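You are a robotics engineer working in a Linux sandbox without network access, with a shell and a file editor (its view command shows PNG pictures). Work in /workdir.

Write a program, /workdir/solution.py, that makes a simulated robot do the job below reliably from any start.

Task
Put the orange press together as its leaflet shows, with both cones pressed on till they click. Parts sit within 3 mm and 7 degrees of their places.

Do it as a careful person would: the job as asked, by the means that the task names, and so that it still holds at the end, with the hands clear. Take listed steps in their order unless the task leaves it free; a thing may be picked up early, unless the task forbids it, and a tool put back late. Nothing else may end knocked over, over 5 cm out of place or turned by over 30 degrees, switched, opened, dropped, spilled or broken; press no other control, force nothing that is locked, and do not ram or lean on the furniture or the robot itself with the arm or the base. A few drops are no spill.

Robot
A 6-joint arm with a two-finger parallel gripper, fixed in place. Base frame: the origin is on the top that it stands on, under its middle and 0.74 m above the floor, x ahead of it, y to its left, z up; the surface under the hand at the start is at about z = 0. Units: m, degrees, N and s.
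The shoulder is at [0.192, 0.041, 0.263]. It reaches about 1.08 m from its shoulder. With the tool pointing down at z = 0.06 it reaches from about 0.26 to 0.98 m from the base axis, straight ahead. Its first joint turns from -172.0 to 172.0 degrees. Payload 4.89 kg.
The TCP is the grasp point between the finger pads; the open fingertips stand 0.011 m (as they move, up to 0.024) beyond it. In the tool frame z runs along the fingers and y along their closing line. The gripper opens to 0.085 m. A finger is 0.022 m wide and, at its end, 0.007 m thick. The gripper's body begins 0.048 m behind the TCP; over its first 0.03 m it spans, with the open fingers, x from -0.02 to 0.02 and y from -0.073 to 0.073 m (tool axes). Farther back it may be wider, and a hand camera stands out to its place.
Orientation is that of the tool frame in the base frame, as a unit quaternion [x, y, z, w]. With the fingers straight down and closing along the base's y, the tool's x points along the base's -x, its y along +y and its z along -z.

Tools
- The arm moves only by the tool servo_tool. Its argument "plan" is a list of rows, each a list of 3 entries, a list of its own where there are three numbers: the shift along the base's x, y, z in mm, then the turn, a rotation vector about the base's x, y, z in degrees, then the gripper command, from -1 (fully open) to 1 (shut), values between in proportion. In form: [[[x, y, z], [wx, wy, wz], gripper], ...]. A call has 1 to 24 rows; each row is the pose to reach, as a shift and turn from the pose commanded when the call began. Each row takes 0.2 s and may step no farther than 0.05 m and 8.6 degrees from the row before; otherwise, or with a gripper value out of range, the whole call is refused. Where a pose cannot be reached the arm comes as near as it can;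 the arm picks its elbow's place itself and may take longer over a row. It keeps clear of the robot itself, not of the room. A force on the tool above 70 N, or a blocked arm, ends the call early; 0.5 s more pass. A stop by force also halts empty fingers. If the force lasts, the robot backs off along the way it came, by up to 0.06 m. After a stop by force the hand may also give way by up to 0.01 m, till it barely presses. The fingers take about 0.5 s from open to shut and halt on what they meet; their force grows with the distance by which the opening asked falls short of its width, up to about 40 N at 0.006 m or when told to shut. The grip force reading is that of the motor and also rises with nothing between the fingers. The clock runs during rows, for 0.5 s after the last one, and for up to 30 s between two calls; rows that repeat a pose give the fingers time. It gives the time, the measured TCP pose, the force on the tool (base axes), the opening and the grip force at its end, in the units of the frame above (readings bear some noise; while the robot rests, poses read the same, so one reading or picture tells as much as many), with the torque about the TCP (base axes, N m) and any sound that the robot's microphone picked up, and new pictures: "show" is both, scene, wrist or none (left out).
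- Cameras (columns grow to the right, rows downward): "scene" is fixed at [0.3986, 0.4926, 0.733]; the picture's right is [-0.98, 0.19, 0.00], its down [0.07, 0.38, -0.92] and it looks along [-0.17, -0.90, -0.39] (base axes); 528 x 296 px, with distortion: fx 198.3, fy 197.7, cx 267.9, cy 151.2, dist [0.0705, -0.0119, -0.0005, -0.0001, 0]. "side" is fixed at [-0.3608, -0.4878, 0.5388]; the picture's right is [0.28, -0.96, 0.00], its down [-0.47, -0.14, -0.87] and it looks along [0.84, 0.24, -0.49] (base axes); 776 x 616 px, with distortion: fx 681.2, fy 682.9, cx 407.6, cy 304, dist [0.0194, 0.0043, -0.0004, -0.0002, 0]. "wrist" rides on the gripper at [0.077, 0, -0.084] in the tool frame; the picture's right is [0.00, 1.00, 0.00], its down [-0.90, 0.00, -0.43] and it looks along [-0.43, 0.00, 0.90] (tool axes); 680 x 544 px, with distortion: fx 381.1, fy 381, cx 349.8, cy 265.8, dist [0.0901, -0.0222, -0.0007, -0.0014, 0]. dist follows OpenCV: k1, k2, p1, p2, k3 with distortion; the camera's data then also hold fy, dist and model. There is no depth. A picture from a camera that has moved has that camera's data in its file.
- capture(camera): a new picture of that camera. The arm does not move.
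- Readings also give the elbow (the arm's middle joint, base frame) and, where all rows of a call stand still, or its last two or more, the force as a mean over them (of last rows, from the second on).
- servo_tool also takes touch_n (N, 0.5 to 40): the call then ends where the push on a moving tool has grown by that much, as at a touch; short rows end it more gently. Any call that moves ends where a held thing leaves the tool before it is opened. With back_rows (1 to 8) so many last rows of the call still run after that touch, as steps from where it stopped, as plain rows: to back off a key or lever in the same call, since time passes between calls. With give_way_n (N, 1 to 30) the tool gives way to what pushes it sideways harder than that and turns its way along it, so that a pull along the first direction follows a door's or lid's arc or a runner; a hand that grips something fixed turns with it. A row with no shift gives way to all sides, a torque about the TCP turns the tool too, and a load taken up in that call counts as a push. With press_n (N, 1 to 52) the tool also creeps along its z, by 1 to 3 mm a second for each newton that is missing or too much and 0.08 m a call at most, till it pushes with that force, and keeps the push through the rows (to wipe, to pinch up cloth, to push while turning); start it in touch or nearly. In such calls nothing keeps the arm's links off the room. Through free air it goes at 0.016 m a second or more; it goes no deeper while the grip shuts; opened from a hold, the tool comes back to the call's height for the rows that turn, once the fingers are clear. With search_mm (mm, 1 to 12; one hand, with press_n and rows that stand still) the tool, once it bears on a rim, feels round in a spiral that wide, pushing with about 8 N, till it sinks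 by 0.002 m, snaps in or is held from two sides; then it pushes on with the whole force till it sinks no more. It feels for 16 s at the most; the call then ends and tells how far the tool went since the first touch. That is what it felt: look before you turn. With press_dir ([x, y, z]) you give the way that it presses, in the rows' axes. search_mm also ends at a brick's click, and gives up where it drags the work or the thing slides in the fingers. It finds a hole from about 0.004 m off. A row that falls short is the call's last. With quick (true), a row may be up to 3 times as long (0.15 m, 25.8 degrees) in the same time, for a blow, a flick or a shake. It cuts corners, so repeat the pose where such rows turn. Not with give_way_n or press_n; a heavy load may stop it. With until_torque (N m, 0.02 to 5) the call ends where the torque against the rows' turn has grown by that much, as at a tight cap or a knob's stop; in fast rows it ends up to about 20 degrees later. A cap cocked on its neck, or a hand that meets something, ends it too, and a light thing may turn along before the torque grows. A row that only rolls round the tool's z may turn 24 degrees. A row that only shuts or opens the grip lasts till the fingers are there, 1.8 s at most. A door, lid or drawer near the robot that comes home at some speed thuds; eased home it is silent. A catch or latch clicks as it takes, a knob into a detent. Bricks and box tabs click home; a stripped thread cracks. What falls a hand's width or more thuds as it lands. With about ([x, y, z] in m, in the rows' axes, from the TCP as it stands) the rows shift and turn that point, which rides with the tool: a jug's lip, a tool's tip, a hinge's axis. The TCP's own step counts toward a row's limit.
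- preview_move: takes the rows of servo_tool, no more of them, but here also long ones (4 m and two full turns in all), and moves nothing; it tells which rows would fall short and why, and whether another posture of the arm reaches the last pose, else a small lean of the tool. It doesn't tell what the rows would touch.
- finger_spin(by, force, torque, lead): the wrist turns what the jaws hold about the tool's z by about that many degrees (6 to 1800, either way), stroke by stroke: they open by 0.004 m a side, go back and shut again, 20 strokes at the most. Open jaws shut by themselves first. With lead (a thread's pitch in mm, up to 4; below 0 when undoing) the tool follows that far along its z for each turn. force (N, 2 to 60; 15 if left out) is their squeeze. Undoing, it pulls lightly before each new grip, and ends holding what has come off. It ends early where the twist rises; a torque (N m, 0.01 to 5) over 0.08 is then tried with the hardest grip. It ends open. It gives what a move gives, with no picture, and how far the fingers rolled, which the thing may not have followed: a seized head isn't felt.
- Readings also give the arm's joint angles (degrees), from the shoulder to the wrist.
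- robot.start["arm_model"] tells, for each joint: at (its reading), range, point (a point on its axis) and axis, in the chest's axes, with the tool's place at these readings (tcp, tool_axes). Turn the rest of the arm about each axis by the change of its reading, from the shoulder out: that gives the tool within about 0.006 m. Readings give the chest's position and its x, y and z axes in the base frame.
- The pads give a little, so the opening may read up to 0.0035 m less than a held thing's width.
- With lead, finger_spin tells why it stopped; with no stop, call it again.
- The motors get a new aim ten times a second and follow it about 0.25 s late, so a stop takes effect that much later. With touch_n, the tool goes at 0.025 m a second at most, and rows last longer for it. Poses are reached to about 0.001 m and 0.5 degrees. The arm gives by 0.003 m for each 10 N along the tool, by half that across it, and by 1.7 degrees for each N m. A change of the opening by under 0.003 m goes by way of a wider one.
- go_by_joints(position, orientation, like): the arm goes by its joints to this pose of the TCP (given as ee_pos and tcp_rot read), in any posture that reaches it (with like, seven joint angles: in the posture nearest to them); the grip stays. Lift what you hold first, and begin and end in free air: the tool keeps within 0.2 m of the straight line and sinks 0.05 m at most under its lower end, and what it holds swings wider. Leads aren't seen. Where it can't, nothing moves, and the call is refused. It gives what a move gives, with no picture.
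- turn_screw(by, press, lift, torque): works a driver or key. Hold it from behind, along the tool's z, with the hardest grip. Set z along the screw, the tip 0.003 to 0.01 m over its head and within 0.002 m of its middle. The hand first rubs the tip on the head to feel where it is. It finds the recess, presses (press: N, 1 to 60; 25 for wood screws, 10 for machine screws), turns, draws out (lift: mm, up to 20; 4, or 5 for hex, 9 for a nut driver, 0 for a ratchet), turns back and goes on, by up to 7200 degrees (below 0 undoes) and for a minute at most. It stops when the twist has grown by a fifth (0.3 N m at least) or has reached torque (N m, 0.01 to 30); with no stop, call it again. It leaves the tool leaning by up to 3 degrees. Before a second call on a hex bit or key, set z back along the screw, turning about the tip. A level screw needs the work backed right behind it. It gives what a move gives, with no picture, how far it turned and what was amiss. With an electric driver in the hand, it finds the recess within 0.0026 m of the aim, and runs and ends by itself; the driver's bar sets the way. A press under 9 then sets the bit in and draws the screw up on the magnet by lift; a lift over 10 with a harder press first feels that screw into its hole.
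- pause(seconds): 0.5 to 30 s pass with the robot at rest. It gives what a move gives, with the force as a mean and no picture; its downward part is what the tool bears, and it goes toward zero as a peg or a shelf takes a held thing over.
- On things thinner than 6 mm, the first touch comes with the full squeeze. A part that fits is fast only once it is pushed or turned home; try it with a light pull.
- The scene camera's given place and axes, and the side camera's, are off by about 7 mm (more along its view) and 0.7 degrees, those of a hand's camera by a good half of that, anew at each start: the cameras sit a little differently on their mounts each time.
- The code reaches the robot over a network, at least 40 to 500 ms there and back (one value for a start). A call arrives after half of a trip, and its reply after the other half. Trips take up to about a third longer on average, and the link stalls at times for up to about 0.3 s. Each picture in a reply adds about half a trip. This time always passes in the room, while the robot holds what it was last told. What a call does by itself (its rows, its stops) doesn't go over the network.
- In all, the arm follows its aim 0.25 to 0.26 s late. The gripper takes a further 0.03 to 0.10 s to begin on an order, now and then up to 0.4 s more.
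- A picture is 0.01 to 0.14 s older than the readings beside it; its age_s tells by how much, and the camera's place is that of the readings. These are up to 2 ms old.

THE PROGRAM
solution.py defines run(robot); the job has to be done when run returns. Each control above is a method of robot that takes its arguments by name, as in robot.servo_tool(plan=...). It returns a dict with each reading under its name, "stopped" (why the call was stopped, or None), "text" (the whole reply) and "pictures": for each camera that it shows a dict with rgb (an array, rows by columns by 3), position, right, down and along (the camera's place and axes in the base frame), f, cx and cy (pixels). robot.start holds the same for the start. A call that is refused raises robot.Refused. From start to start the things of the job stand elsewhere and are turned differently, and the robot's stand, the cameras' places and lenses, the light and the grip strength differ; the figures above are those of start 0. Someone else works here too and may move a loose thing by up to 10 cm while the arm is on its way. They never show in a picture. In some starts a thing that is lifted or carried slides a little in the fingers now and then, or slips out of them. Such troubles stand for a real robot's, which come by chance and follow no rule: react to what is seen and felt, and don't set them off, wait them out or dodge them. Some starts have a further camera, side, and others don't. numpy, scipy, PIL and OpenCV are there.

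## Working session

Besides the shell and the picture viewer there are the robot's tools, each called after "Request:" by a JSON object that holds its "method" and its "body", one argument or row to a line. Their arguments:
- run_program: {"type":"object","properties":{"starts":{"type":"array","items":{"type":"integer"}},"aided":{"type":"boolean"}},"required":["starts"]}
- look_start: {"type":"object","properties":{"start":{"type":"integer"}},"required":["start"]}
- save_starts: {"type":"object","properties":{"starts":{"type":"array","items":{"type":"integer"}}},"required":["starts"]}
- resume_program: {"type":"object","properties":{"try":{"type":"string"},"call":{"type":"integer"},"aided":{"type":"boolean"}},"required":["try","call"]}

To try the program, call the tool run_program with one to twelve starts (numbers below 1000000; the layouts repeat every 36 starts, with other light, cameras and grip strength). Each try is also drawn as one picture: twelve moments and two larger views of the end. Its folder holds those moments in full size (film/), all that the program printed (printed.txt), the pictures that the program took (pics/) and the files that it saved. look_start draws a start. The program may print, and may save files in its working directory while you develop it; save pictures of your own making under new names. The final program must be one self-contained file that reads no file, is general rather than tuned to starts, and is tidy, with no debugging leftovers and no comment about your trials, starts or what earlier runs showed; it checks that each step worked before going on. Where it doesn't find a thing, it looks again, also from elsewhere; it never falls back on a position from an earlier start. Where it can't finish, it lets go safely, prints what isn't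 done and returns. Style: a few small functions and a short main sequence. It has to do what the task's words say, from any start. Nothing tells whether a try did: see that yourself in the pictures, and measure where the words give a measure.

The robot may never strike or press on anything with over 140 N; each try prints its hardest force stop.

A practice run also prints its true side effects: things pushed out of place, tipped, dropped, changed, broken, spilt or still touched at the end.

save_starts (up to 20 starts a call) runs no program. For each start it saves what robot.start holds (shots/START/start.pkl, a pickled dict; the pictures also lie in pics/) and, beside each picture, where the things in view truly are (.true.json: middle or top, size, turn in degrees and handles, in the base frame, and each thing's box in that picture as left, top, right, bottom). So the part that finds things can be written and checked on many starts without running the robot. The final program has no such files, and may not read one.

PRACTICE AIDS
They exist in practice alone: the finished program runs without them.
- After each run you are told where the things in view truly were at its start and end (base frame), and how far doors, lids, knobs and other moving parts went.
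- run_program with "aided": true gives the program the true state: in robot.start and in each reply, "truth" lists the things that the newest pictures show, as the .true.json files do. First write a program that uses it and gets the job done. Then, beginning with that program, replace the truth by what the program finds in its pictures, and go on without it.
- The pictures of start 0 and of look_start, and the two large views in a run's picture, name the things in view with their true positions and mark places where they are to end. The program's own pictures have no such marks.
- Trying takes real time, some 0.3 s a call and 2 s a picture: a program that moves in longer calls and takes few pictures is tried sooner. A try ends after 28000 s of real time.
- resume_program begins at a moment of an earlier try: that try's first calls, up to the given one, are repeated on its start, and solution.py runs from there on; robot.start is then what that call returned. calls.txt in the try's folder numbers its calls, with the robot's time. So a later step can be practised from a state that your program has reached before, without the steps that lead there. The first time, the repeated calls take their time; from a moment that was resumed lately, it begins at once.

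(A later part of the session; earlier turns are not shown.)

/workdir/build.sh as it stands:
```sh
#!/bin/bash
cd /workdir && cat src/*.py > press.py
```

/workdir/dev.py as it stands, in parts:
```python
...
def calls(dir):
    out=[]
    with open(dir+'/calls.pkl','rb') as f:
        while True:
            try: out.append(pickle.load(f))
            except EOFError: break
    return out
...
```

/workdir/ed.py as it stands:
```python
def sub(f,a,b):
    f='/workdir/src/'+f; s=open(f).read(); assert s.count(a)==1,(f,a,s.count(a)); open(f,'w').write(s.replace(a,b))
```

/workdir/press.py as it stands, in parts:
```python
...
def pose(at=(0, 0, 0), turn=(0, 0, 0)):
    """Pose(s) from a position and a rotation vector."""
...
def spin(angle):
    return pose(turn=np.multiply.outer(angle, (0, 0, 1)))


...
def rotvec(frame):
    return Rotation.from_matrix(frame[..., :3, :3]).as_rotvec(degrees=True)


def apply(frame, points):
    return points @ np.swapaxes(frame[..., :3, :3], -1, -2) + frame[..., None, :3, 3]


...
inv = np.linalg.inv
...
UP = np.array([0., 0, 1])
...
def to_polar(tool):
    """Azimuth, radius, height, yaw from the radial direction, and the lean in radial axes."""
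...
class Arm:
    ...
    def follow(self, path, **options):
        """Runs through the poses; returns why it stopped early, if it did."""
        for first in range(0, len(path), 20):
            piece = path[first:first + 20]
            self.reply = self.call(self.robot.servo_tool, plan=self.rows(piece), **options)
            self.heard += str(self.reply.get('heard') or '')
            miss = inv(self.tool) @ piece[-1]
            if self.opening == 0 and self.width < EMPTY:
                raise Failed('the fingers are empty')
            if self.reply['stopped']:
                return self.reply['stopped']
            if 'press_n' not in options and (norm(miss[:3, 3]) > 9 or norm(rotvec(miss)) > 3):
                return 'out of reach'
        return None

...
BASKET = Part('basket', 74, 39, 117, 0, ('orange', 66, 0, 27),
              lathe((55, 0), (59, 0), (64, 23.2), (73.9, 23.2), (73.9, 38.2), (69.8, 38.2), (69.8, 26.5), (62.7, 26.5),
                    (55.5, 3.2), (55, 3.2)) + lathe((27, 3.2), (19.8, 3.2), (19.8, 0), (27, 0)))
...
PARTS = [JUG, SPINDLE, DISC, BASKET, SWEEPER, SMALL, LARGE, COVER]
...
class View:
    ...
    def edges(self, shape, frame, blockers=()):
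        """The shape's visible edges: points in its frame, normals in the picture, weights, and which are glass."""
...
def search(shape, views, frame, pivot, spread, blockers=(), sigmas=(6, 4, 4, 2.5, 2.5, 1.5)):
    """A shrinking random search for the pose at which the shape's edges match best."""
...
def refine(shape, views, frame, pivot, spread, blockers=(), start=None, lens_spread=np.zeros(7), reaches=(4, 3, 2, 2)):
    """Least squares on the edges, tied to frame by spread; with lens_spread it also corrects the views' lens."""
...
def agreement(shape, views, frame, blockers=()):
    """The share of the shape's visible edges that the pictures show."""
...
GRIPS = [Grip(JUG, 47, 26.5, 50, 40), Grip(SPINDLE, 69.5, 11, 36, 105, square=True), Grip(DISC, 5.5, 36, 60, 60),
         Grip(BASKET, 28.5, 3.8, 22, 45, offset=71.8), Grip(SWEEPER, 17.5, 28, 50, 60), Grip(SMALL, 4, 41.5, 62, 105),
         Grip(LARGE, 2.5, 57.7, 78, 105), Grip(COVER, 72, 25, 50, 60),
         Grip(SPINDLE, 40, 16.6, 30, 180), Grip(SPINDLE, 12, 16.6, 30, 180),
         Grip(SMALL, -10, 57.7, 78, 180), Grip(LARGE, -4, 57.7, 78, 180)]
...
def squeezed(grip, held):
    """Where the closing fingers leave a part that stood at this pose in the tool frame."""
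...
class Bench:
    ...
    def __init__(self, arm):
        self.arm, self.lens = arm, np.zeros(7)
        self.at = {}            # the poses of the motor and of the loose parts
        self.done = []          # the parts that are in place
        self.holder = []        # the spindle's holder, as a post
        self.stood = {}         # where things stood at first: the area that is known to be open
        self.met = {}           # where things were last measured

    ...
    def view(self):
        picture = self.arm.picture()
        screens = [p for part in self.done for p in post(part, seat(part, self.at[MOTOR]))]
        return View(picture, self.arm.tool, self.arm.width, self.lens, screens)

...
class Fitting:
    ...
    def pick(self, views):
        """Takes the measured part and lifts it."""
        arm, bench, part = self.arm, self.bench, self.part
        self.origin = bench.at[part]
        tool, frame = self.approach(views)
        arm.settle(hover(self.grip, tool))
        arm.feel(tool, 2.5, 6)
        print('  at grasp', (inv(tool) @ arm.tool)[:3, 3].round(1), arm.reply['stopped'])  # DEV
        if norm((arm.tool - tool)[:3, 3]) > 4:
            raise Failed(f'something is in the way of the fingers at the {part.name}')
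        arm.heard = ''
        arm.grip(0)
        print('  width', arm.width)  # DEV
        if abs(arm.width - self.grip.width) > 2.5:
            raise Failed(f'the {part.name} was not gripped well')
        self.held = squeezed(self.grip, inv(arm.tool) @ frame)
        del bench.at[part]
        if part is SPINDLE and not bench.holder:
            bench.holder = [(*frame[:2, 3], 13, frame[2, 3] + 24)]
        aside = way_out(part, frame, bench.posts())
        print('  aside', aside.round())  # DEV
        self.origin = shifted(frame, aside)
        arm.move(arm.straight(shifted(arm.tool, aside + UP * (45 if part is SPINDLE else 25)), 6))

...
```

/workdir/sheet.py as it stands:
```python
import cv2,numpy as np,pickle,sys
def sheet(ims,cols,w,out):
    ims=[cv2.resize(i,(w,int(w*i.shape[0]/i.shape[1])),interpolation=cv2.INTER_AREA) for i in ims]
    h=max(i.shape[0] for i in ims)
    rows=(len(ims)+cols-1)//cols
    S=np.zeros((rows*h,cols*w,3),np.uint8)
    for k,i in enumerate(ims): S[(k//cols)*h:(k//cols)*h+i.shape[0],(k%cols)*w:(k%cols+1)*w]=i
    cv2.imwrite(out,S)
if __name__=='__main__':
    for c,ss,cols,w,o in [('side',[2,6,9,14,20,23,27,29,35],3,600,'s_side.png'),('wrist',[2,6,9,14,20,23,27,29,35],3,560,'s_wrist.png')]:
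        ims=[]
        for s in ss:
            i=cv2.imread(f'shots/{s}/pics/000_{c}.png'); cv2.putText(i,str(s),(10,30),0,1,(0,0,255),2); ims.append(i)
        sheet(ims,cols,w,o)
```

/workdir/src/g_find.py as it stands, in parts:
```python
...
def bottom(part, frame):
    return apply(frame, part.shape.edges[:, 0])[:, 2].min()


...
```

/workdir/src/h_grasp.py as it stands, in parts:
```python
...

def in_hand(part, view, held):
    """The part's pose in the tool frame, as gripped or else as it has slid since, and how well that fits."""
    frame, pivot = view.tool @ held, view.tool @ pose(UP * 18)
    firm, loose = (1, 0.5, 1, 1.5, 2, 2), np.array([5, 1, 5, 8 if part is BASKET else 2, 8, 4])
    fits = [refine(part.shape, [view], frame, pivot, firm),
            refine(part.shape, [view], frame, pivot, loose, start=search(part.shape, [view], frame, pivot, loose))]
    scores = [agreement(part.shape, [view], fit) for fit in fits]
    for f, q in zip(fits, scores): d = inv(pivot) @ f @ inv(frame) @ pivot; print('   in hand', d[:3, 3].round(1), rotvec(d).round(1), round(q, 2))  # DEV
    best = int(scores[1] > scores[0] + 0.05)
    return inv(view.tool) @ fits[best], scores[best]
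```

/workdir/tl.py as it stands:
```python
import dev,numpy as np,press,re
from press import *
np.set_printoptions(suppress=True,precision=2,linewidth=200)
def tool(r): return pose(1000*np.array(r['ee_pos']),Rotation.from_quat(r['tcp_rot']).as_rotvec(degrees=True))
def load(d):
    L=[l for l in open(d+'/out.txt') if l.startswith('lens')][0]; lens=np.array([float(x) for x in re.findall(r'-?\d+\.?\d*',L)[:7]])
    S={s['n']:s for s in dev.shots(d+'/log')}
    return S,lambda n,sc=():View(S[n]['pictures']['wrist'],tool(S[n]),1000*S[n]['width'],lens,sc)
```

View /workdir/a.png

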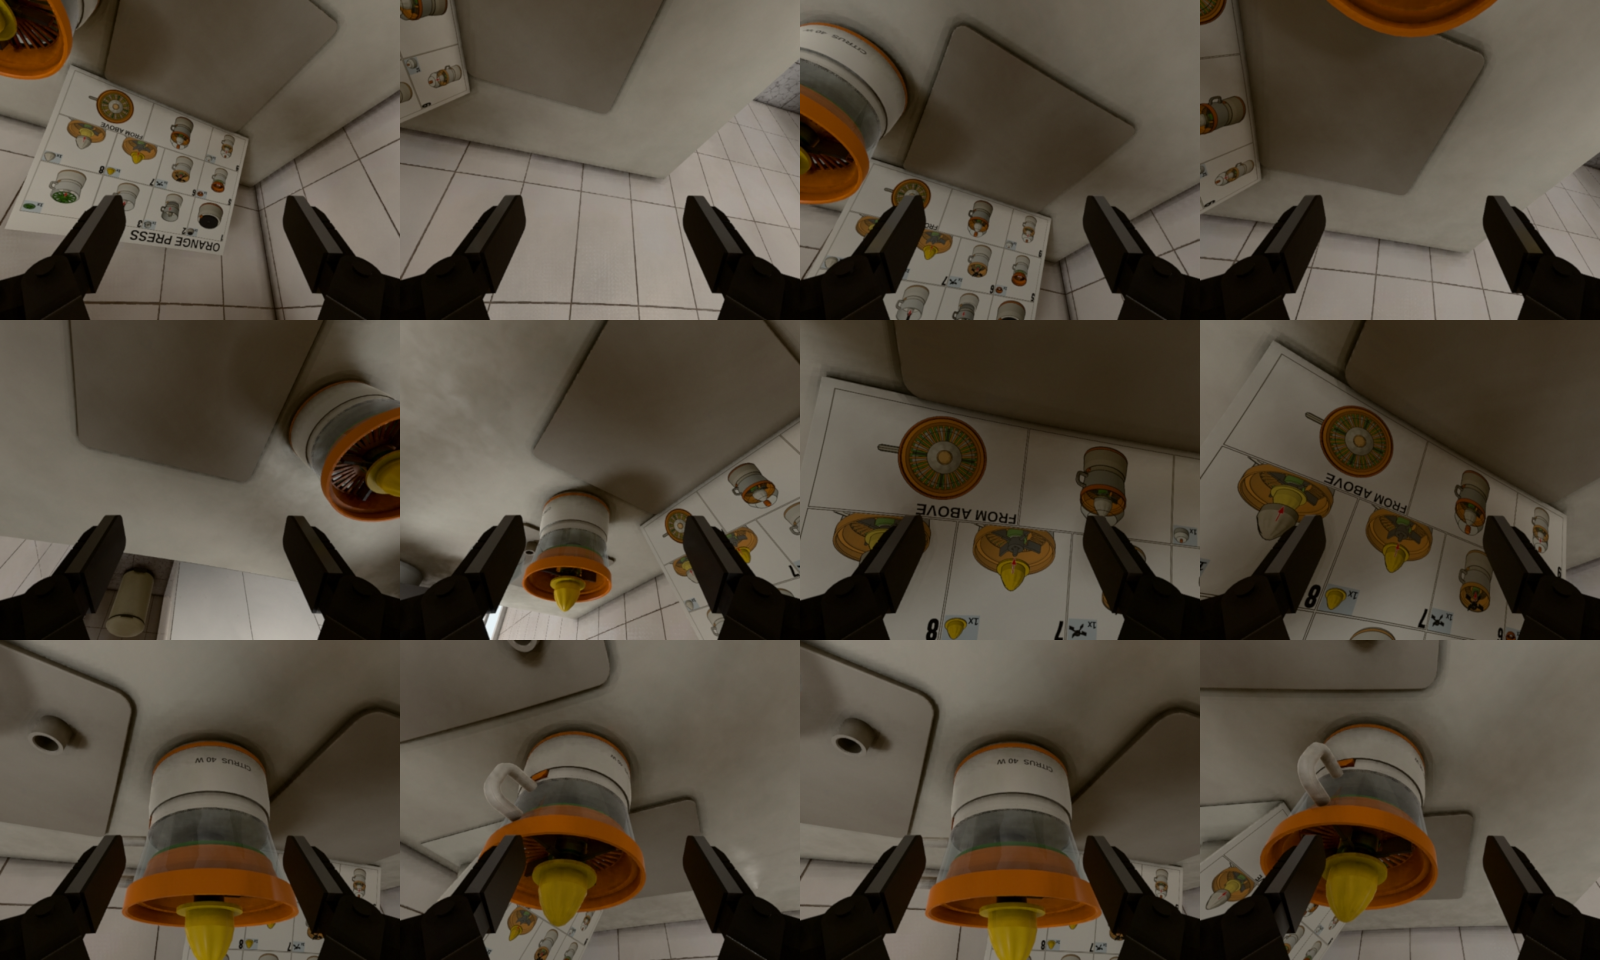

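```bash
cd /workdir && export OMP_NUM_THREADS=1; cat > t21.py <<'EOF'
"""Crops of in-hand views (grip shut) of a part: t21.py tag dirs"""
from tl import *
import sheet,sys
ims=[]
for d in sys.argv[2:]:
    S,V=load(d)
    for n in S:
        if S[n]['tag']==sys.argv[1] and S[n]['width']<0.02:
            v=V(n); im=np.clip(v.image**0.6*150,0,255).astype(np.uint8)[170:400,250:450,::-1].copy(); im=cv2.resize(im,None,fx=2,fy=2); cv2.putText(im,d[-3:]+':'+str(n),(8,28),0,0.9,(0,0,255),2); ims.append(im)
sheet.sheet(ims,6,266,'a.png')
EOF
python3 t21.py spindle runs/041_start172 runs/041_start20[2456] runs/040_start20[0-3]; grep -h -A12 "^== spindle" runs/04[01]*/out.txt | grep "in hand" | paste - - | cut -c1-140
```

```text
   in hand [-0.3  0.1 -0.2] [-0.7 -0.1 -0. ] 0.35	   in hand [ 0.   0.4 -0.7] [-0.3 -0.2 -0.1] 0.35
   in hand [0.2 0.1 0.1] [ 0.4 -0.2 -0. ] 0.38	   in hand [ 0.4  0.2 -0.1] [ 0.5 -0.3 -0.2] 0.39
   in hand [-0.1  0.  -0. ] [-0.3  0.5 -0. ] 0.3	   in hand [-0.3  0.4  3.2] [ 0.1 -0.7 -0.3] 0.41
   in hand [0.5 0.2 0.6] [-0.1 -0.2 -0.1] 0.38	   in hand [0.1 0.3 1.1] [ 0.  -0.  -0.1] 0.4
   in hand [ 0.   0.1 -0.1] [-0.4 -0.3  0. ] 0.37	   in hand [ 0.4  0.1 -0.6] [-0.4 -0.5  0.1] 0.36
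   in hand [ 0.4 -0.1  0.4] [ 0.2 -0.5  0. ] 0.43	   in hand [ 0.2 -0.2  0.7] [ 0.  -0.4 -0.2] 0.43
   in hand [-0.4  0.1 -0.3] [-0.5  0.1  0. ] 0.35	   in hand [-0.3  0.4 -0.6] [-0.3  0.1  0.1] 0.35
   in hand [-0.   0.1 -0.1] [-0.4 -0.4  0. ] 0.38	   in hand [ 0.2  0.2 -0.4] [-0.3 -0.5 -0.1] 0.39
   in hand [-0.1 -0.1 -0.2] [ 0.   0.1 -0. ] 0.39	   in hand [ 0.6 -0.3 -1.2] [-0.  -0.3  0.1] 0.4
   in hand [-0.2  0.  -0.2] [-0.6 -0.3  0.1] 0.4	   in hand [-0.   0.1 -0.4] [-0.6 -0.4  0.1] 0.4
   in hand [-0.3 -0.  -0.3] [-0.1 -0.   0. ] 0.39	   in hand [-0.1 -0.  -0.6] [-0.1 -0.1  0.1] 0.38
```

View /workdir/a.png

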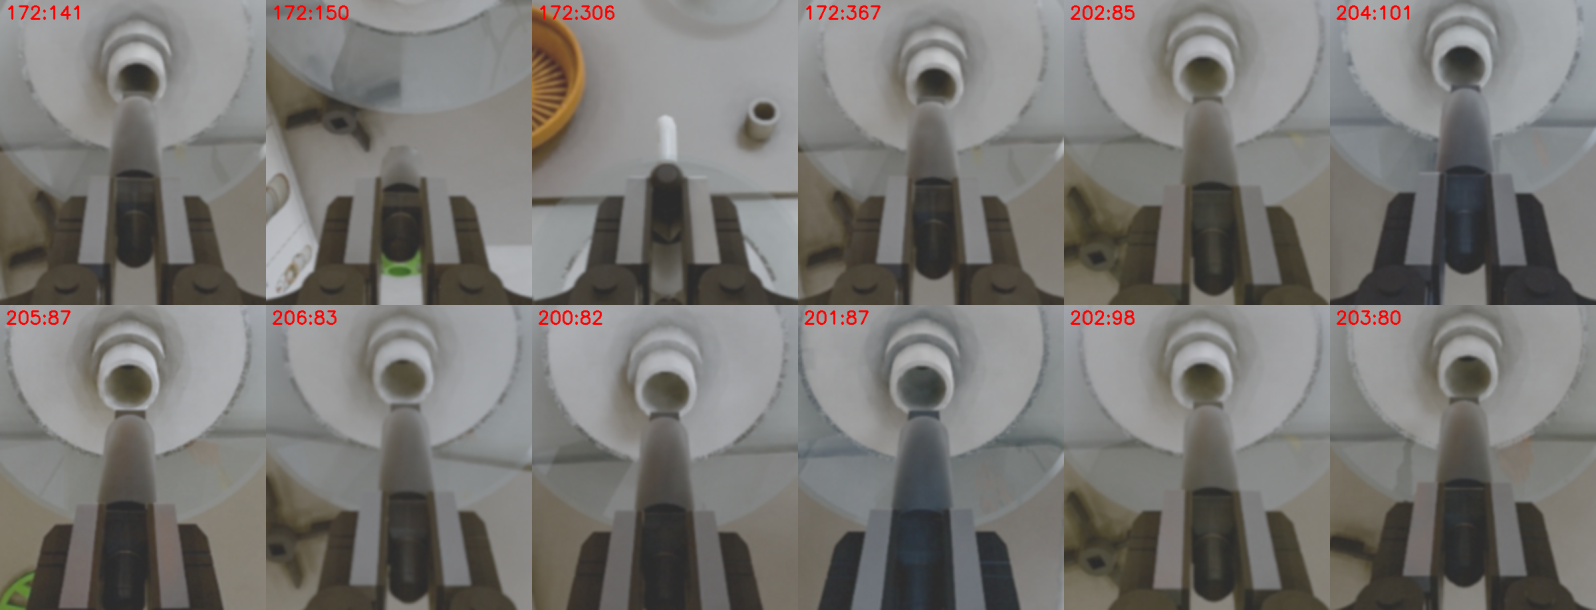

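```bash
cd /workdir && export OMP_NUM_THREADS=1; cat > t22.py <<'EOF'
"""Collects first in-hand views with their priors: t22.py dirs -> hand.pkl"""
from tl import *
import sys,pickle
out=[]
for d in sys.argv[1:]:
    S,V=load(d); C=[c for c in dev.calls(d+'/log') if c[1]=='servo_tool']
    M=[]; last=None
    for l in open(d+'/out.txt'):
        if l.startswith('  measured'): last=[float(x) for x in re.findall(r'-?\d+\.?\d*',l)]
        if l.startswith('  at grasp'): M.append(last)
    G=[i for i in range(1,len(C)) if C[i][2]['plan'][-1][2]==1 and C[i-1][2]['plan'][-1][2]!=1]
    if len(G)!=len(M): print('skip',d); continue
    for i,m in zip(G,M):
        if m[3]>3: continue
        j=i
        while j<len(C) and C[j][2]['plan'][-1][2]==1 and not C[j][2].get('show'): j+=1
        if j==len(C) or C[j][2]['plan'][-1][2]!=1: continue
        part=[p for p in PARTS if p.name==C[i][4]][0]; grip=[g for g in GRIPS if g.part is part][0]
        out.append((d,C[j][0],PARTS.index(part),squeezed(grip,inv(tool(C[i][3]))@pose(m[:3])@spin(m[4]))))
pickle.dump(out,open('hand.pkl','wb')); print(len(out))
EOF
python3 t22.py runs/039* runs/040* runs/041* runs/035* runs/026*
cat > t23.py <<'EOF'
from tl import *
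import sys,pickle,itertools
H=pickle.load(open('hand.pkl','rb')); k=int(sys.argv[1])
for d,items in list((d,list(g)) for d,g in itertools.groupby(H,lambda h:h[0]))[k::2]:
    S,V=load(d)
    for _,n,pi,held in items:
        part=PARTS[pi]; view=V(n); frame,pivot=view.tool@held,view.tool@pose(UP*18)
        firm, loose = (1, 0.5, 1, 1.5, 2, 2), np.array([5, 1, 5, 8 if part is BASKET else 2, 8, 4]); mid=loose*(0.6,0.7,1,0.4,0.3,0.5)
        fits=[refine(part.shape,[view],frame,pivot,firm)]+[refine(part.shape,[view],frame,pivot,s,start=search(part.shape,[view],frame,pivot,s)) for s in (mid,loose)]
        q=[agreement(part.shape,[view],f) for f in fits]
        if max(q)>q[0]+0.04 or max(q)<0.3:
            D=[inv(pivot)@f@inv(frame)@pivot for f in fits]
            print(d[-3:],n,part.name[:5],' | '.join(f'{x[0,3]:.1f} {x[2,3]:.1f} r{rotvec(x)[0]:.0f},{rotvec(x)[1]:.0f} q{s:.2f}' for x,s in zip(D,q)))
EOF
(python3 t23.py 0 > o1.txt & python3 t23.py 1 > o2.txt; wait); cat o1.txt o2.txt | sort -k3,3
```

```text
skip runs/041_start174
187
119 150 baske -0.0 0.5 r0,-0 q0.36 | -0.2 1.1 r1,0 q0.53 | -0.2 1.0 r2,0 q0.53
170 146 baske -0.1 -0.6 r1,-1 q0.37 | -0.9 -0.0 r0,0 q0.52 | -0.9 -0.1 r0,0 q0.52
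192 146 baske 0.0 0.7 r0,-1 q0.46 | -0.2 0.5 r1,-0 q0.53 | -0.4 0.4 r1,-0 q0.53
198 150 baske -0.0 0.8 r-0,-0 q0.41 | -0.2 0.5 r-1,-0 q0.53 | -0.1 0.4 r-1,-0 q0.53
200 147 baske -0.0 0.4 r-0,0 q0.19 | 1.3 0.0 r-1,-1 q0.54 | 1.2 -0.1 r-1,-0 q0.54
201 156 baske 0.1 -0.1 r0,0 q0.33 | 0.5 0.4 r-1,-0 q0.55 | 0.5 0.3 r-1,-0 q0.55
205 166 baske -0.1 -0.9 r1,-1 q0.37 | -1.0 0.0 r0,-0 q0.55 | -0.6 0.1 r0,-0 q0.55
165 324 cover -0.3 0.1 r0,-1 q0.22 | -0.5 0.1 r0,-7 q0.43 | -0.5 0.1 r0,-7 q0.44
166 272 cover -0.8 0.2 r0,0 q0.17 | -1.7 0.8 r0,-4 q0.39 | -0.9 -0.1 r0,-5 q0.44
172 557 cover -0.4 -0.6 r-0,0 q0.26 | 0.2 -4.0 r0,0 q0.46 | 0.3 -4.0 r0,0 q0.46
201 286 cover -0.1 -0.2 r-0,-0 q0.13 | -4.1 3.6 r0,-3 q0.32 | -0.3 -0.6 r-0,-8 q0.42
202 309 cover -0.2 -0.4 r0,-1 q0.21 | -5.2 5.0 r-0,-6 q0.36 | -5.2 5.0 r-0,-6 q0.36
119 54 jug -0.1 0.0 r-0,-1 q0.43 | -0.1 0.0 r-0,-1 q0.49 | -0.1 0.0 r-0,-1 q0.49
170 55 jug 0.9 -0.5 r-0,1 q0.44 | 1.3 -0.4 r-0,0 q0.51 | 1.3 -0.4 r-0,0 q0.51
202 70 jug 0.6 -0.5 r-0,-0 q0.43 | 1.0 -0.9 r0,-0 q0.52 | 1.0 -0.9 r0,-0 q0.52
206 52 jug 0.8 -0.4 r-1,0 q0.42 | 1.2 -0.7 r-0,0 q0.49 | 1.2 -0.7 r-0,0 q0.49
118 254 large -0.0 0.4 r0,0 q0.55 | 0.0 0.6 r0,1 q0.59 | 0.0 0.6 r1,1 q0.59
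192 242 large -0.2 0.1 r1,0 q0.45 | -0.0 -0.7 r-0,-0 q0.50 | -0.0 -0.7 r0,-0 q0.50
194 265 large -0.4 0.1 r-0,0 q0.45 | -1.0 1.9 r0,1 q0.50 | -1.0 2.0 r0,1 q0.51
202 243 large 1.2 -0.2 r-1,0 q0.29 | 0.4 2.9 r0,2 q0.47 | 0.4 3.7 r1,4 q0.54
119 117 pulp  -0.2 0.3 r-1,-0 q0.09 | 3.7 5.2 r0,-1 q0.54 | 3.7 5.2 r0,-1 q0.54
165 112 pulp  0.1 0.1 r1,-1 q0.11 | 2.3 2.3 r-0,-1 q0.50 | 2.3 2.3 r-0,-1 q0.50
196 113 pulp  -1.3 0.7 r-1,1 q0.32 | -1.3 -1.0 r0,-0 q0.48 | -1.3 -1.0 r0,-0 q0.48
198 117 pulp  0.5 -0.6 r0,-0 q0.13 | 1.3 6.2 r0,-1 q0.55 | 1.3 6.2 r0,-1 q0.55
201 122 pulp  0.8 -0.3 r1,-0 q0.30 | 1.8 -0.0 r-0,0 q0.55 | 1.8 -0.0 r-0,0 q0.55
202 128 pulp  0.0 -0.3 r0,-0 q0.06 | 3.2 4.4 r0,-1 q0.48 | 3.2 4.4 r0,-1 q0.48
118 211 small -0.4 -0.0 r-0,1 q0.40 | 0.0 -1.5 r-0,0 q0.57 | 0.1 -1.9 r-0,-1 q0.57
165 209 small -1.0 -0.5 r-1,-1 q0.46 | -0.9 -1.2 r-0,-0 q0.51 | 1.4 -3.8 r1,-9 q0.51
201 222 small -0.2 -0.5 r-0,0 q0.49 | 0.2 -1.1 r0,-2 q0.51 | 0.9 -2.0 r1,-5 q0.55
172 141 spind 0.3 0.3 r0,-1 q0.16 | 2.5 5.1 r-0,-1 q0.34 | 4.4 -0.5 r-1,20 q0.25
196 81 spind 0.2 0.0 r-0,0 q0.29 | 0.6 1.3 r-0,-1 q0.39 | 0.8 0.9 r-0,-1 q0.39
200 82 spind -0.2 -0.3 r-0,1 q0.34 | -0.2 3.3 r-0,-1 q0.41 | -0.1 3.1 r0,-1 q0.42
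201 87 spind 0.3 0.2 r-0,0 q0.29 | 0.2 1.4 r-0,-0 q0.40 | 0.5 1.2 r0,-0 q0.40
165 174 sweep -0.1 0.0 r0,-0 q0.27 | 0.1 -0.2 r0,-1 q0.55 | 0.1 -0.2 r0,-1 q0.55
195 178 sweep -0.6 -0.4 r1,-1 q0.30 | -0.2 -1.0 r0,-1 q0.58 | -0.2 -1.0 r0,-1 q0.58
201 189 sweep -0.2 -0.7 r-0,-1 q0.32 | -0.4 -0.8 r-0,-0 q0.65 | -0.3 -0.8 r-0,-0 q0.64
202 213 sweep 0.3 -0.1 r-0,-1 q0.28 | 0.5 -0.4 r0,-1 q0.57 | 0.5 -0.5 r1,-1 q0.56
```

```bash
cd /workdir && export OMP_NUM_THREADS=1; cat > /tmp/e1.py <<'EOF'
import sys,re; sys.path.insert(0,'/workdir')
from ed import sub
f='h_grasp.py'
s=open('/workdir/src/'+f).read()
a=s.index('def in_hand(')
s=s[:a]+'''def in_hand(part, view, held):
    """The part's pose in the tool frame (as gripped, or else slid, swung, or both), and how well that fits."""
    frame, pivot, roll = view.tool @ held, view.tool @ pose(UP * 18), 8 if part is BASKET else 2
    fits = [refine(part.shape, [view], frame, pivot, (1, 0.5, 1, 1.5, 2, 2))]
    for spread in np.array([(3, 0.7, 5, 1, 2, 2), (1, 0.7, 1, roll, 8, 2), (5, 1, 5, roll, 8, 4)]):
        start = search(part.shape, [view], frame, pivot, spread)
        fits.append(refine(part.shape, [view], frame, pivot, spread, start=start))
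    scores = np.array([agreement(part.shape, [view], fit) for fit in fits])
    best = np.argmax(scores - (0, 0.05, 0.06, 0.08))
    d = inv(pivot) @ fits[best] @ inv(frame) @ pivot; print('   in hand', d[:3, 3].round(1), rotvec(d).round(1), scores[best].round(2), best, scores.round(2))  # DEV
    return inv(view.tool) @ fits[best], scores[best]
'''
open('/workdir/src/'+f,'w').write(s)
sub('g_find.py','''    return apply(frame, part.shape.edges[:, 0])[:, 2].min()''','''    return min(frame[2, 3], apply(frame, part.shape.edges[:, 0])[:, 2].min())''')
EOF
python3 /tmp/e1.py; ./build.sh; cat > t23.py <<'EOF'
from tl import *
import sys,pickle,itertools
H=pickle.load(open('hand.pkl','rb')); k=int(sys.argv[1])
for d,items in list((d,list(g)) for d,g in itertools.groupby(H,lambda h:h[0]))[k::2]:
    S,V=load(d)
    for _,n,pi,held in items:
        print(d[-3:],n,PARTS[pi].name[:5],end=''); in_hand(PARTS[pi],V(n),held)
EOF
(python3 t23.py 0 > o1.txt & python3 t23.py 1 > o2.txt; wait); cat o1.txt o2.txt | sort -k3,3 | grep -v " 0 \[" | grep -v "baske\|sweep\|pulp\|jug"; cat o1.txt o2.txt | grep -o "0\.[0-9]* [0-3] \[" | sort -n | head -5
```

```text
165 324 cover   in hand [-0.6  0.1  0.1] [ 0.2 -6.6  0.2] 0.43 1 [0.22 0.43 0.44 0.44]
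166 272 cover   in hand [-0.8 -0.1 -0.1] [ 0.1 -5.3  0. ] 0.44 2 [0.17 0.39 0.44 0.44]
172 557 cover   in hand [ 0.2 -0.6 -4. ] [0.1 0.1 0. ] 0.46 1 [0.26 0.46 0.44 0.46]
201 286 cover   in hand [-0.3  0.1 -0.6] [-0.  -7.8  0. ] 0.42 2 [0.13 0.31 0.42 0.42]
202 309 cover   in hand [-5.3  0.1  4.9] [-0.6 -6.2 -0.5] 0.35 1 [0.21 0.35 0.3  0.36]
192 242 large   in hand [-0.5 -0.7  0. ] [-3.  -4.  -0.1] 0.53 2 [0.45 0.5  0.53 0.5 ]
194 265 large   in hand [-1.  -0.5  1.9] [0.  0.7 0. ] 0.5 1 [0.45 0.5  0.47 0.51]
202 243 large   in hand [0.4 0.7 3.7] [ 0.8  4.5 -0. ] 0.54 3 [0.29 0.45 0.35 0.54]
118 211 small   in hand [-0.   1.2 -1.4] [-0.2  0.1  0.1] 0.57 1 [0.4  0.57 0.57 0.57]
172 141 spind   in hand [ 2.4 -0.   5.2] [-0.2 -0.7  0.1] 0.34 1 [0.16 0.34 0.21 0.25]
196 81 spind   in hand [ 0.5 -0.1  1.4] [-0.3 -0.6 -0. ] 0.39 1 [0.29 0.39 0.27 0.39]
200 82 spind   in hand [-0.2  0.3  3.3] [-0.1 -0.7 -0.1] 0.41 1 [0.34 0.41 0.33 0.42]
201 87 spind   in hand [0.3 0.2 1.4] [-0.  -0.1 -0. ] 0.4 1 [0.29 0.4  0.38 0.4 ]
0.33 0 [
0.33 0 [
0.34 0 [
0.34 1 [
0.35 0 [
```

```bash
cd /workdir && export OMP_NUM_THREADS=1; python3 - <<'EOF'
from tl import *
for n,name,k,r,tag in dev.calls('runs/041_start172/log'):
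    if name=='servo_tool' and (298<n<313 or 149<n<157): print(n,len(k['plan']),k['plan'][-1],k.get('touch_n'),to_polar(tool(r)).round(),tool(r)[:3,3].round(1),round(1000*r['width'],1),r['wrist_force'],str(r['stopped'])[:70],r.get('heard'))
EOF
```

```text
150 2 [[0.0, 0.0, 0.0], [-0.0, 0.0, 0.0], 1.0] None [-37. 588. 259.  35.  11. -17.] [ 529.2 -354.3  259.1] 10.9 [0.7, -0.2, 0.1] None None
151 15 [[-170.616, 82.275, -114.524], [-0.466, -0.769, -1.166], 1.0] None [-42. 404. 145.  39.  12. -17.] [ 359.2 -271.7  145.3] 10.9 [1.5, 0.7, -0.4] None None
152 20 [[-0.397, -0.21, -39.177], [-0.103, -0.112, 0.255], 1.0] 5 [-42. 405. 106.  39.  12. -17.] [ 358.4 -273.3  105.8] 10.9 [0.5, 0.2, -0.3] None None
153 11 [[0.184, 1.275, -21.224], [-0.187, -0.179, -0.076], 1.0] 5 [-42. 403.  86.  39.  13. -18.] [ 358.  -270.9   85.7] 10.9 [-1.4, 0.6, 3.1] None None
154 1 [[0.0, 0.0, 0.0], [-0.0, 0.0, -0.0], 0.15294117647058825] None [-42. 403.  85.  39.  12. -18.] [ 358.2 -270.7   84.8] 35.9 [0.1, -0.4, 0.1] None None
155 6 [[-16.771, 2.256, 53.312], [0.0, -0.0, -0.0], 0.15294117647058825] None [-44. 390. 138.  41.  12. -17.] [ 342.7 -268.7  138.3] 35.9 [-0.7, 0.3, 0.1] None None
299 1 [[-0.366, -0.101, 0.405], [-0.043, 0.055, 0.028], 0.15294117647058825] None [-12. 441.  66. -37. -10. -34.] [492.3 -88.2  65.8] 36.1 [1.0, -0.1, -0.3] None None
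300 1 [[0.634, -0.201, 0.205], [-0.043, 0.055, 0.028], 0.15294117647058825] None [-12. 442.  66. -37. -10. -34.] [492.8 -88.8  66.2] 36.1 [-0.2, 0.2, -0.2] None None
301 19 [[23.68, -12.462, -38.174], [-0.043, 0.055, 0.028], 0.15294117647058825] 6 [-12. 468.  29. -36. -10. -34.] [ 516.8 -100.5   29.3] 36.1 [-0.4, 1.0, 2.5] None None
302 1 [[0.0, 0.0, 0.0], [0.0, 0.0, -0.0], 1.0] None [-12. 468.  29. -36. -10. -34.] [ 516.8 -100.6   29.2] 8.9 [-0.4, -1.0, 2.5] None None
303 8 [[0.0, 0.0, 45.0], [-0.0, 0.0, 0.0], 1.0] None [-13. 468.  73. -36. -10. -34.] [ 516.8 -101.8   73.4] 8.9 [0.2, -0.3, 0.1] None None
304 20 [[31.829, -197.33, 196.6], [10.883, 75.529, 31.954], 1.0] None [-31. 573. 270.  21. -27.  29.] [ 549.2 -297.8  269.6] 8.9 [1.0, -0.1, -0.2] None None
305 4 [[-5.723, -56.076, -9.058], [14.803, 16.066, 2.49], 1.0] None [-36. 599. 260.  36. -32.  45.] [ 542.9 -353.8  260.5] 8.9 [-0.7, 0.1, -1.6] None None
306 2 [[0.0, 0.0, 0.0], [-0.0, 0.0, 0.0], 1.0] None [-36. 599. 261.  36. -32.  45.] [ 543.3 -353.8  260.9] 8.9 [0.3, -1.3, 0.2] None None
307 20 [[-28.407, 244.495, -80.389], [-3.363, -95.525, -66.551], 1.0] None [-14. 467. 181. -45.  12. -50.] [ 513.6 -109.4  181.3] 8.9 [0.1, 0.0, -0.5] None None
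308 5 [[-4.263, 1.43, -112.01], [-0.213, -0.056, -0.219], 1.0] None [-14. 463.  78. -45.  11. -50.] [ 509.8 -109.4   78.1] 8.9 [0.5, -0.9, 0.6] None None
309 20 [[-0.264, 0.817, -39.32], [-0.044, 0.192, 0.144], 1.0] 5 [-14. 463.  78. -45.  11. -50.] [ 509.8 -109.4   78.3] 8.9 [1.0, -0.1, -0.4] None None
310 1 [[0.0, 0.0, 0.0], [0.0, -0.0, 0.0], 0.15294117647058825] None [-14. 463.  78. -45.  11. -50.] [ 509.8 -109.4   78.3] 36.1 [0.2, 1.1, -0.1] None None
311 6 [[-36.321, 0.674, 39.027], [-0.0, -0.0, 0.0], 0.15294117647058825] None [-14. 455.  88. -45.  11. -50.] [ 501.8 -108.4   87.6] 36.1 [-0.6, 0.0, 0.7] None None
```

```bash
cd /workdir && export OMP_NUM_THREADS=1; python3 - <<'EOF'
from tl import *
for n,name,k,r,tag in dev.calls('runs/041_start172/log'):
    if n in (308,309): print(r['text'][:700]); print()
EOF
```

```text
time: 654.9
ee_pos: [0.5098, -0.1094, 0.0781]
tcp_rot: [0.444, 0.784, 0.207, 0.381]
wrist_force: [0.5, -0.9, 0.6]
moment: [0.03, 0.03, -0.06]
width: 0.0089
gripper_force: 22.8
joint angles: [-50.5, 52.8, 0.0, 152.7, 244.6, 53.6, 22.0]
elbow: [0.2806, -0.2569, 0.5203]
out of reach, approached as far as the arm can: row 5 (row 5: the arm would meet the robot's body; short by 0.011 m and 0.0 degrees)
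joints allow a turn about the tool's z of: [150.0, -190.0]
chest position: [0.0, 0.0001, 0.263]
chest axes: [[1.0, 0.0, 0.0], [0.0, 1.0, 0.0], [0.0, 0.0, 1.0]]

time: 655.9
ee_pos: [0.5098, -0.1094, 0.0783]
tcp_rot: [0.445, 0.784, 0.207, 0.381]
wrist_force: [1.0, -0.1, -0.4]
moment: [-0.01, 0.01, -0.04]
width: 0.0089
gripper_force: 23.0
joint angles: [-50.5, 52.7, 0.0, 152.7, 244.5, 53.6, 22.0]
elbow: [0.2787, -0.257, 0.5221]
out of reach, approached as far as the arm can: row 2 (row 2: the arm would meet the robot's body; short by 0.003 m and 0.0 degrees)
joints allow a turn about the tool's z of: [150.0, -190.0]
chest position: [0.0, 0.0001, 0.263]
chest axes: [[1.0, 0.0, 0.0], [0.0, 1.0, 0.0], [0.0, 0.0, 1.0]]
```

```bash
cd /workdir && ls && wc -l src/*.py && cat faults.json && cat build.sh final.sh
```

```text
__pycache__
a.png
both.sh
brief.py
build.sh
chaos.py
crop.py
data
dev.py
devrun.py
dims.py
droprun.py
dv.py
ed.py
ev.sh
faults.json
final.py
final.sh
fits.pkl
geo.py
hand.pkl
hough.py
i0.pkl
i1.pkl
i2.pkl
lib0.py
mk.py
o1.txt
o2.txt
old
p0.png
pics
press.py
runs
sheet.py
shots
show.sh
slips.py
sm.py
solution.py
src
st.py
start0
t.py
t1.py
t10.py
t11.py
t12.py
t13.py
t14.py
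t15.py
t16.py
t17.py
t18.py
t19.py
t2.py
t20.py
t21.py
t22.py
t23.py
t3.py
t4.py
t5.py
t6.py
t7.py
t8.py
t9.py
tab.py
tab.txt
tl.py
tr.py
   82 src/a_head.py
  252 src/b_arm.py
  101 src/c_shape.py
   55 src/d_parts.py
  127 src/e_view.py
   70 src/f_fit.py
  168 src/g_find.py
  130 src/h_grasp.py
  364 src/i_job.py
 1349 total
{}
#!/bin/bash
cd /workdir && cat src/*.py > press.py
#!/bin/bash
cd /workdir && ./build.sh && grep -v '# DEV$' press.py > final.py && python3 -m pyflakes final.py 2>/dev/null; python3 -c "import final"
```

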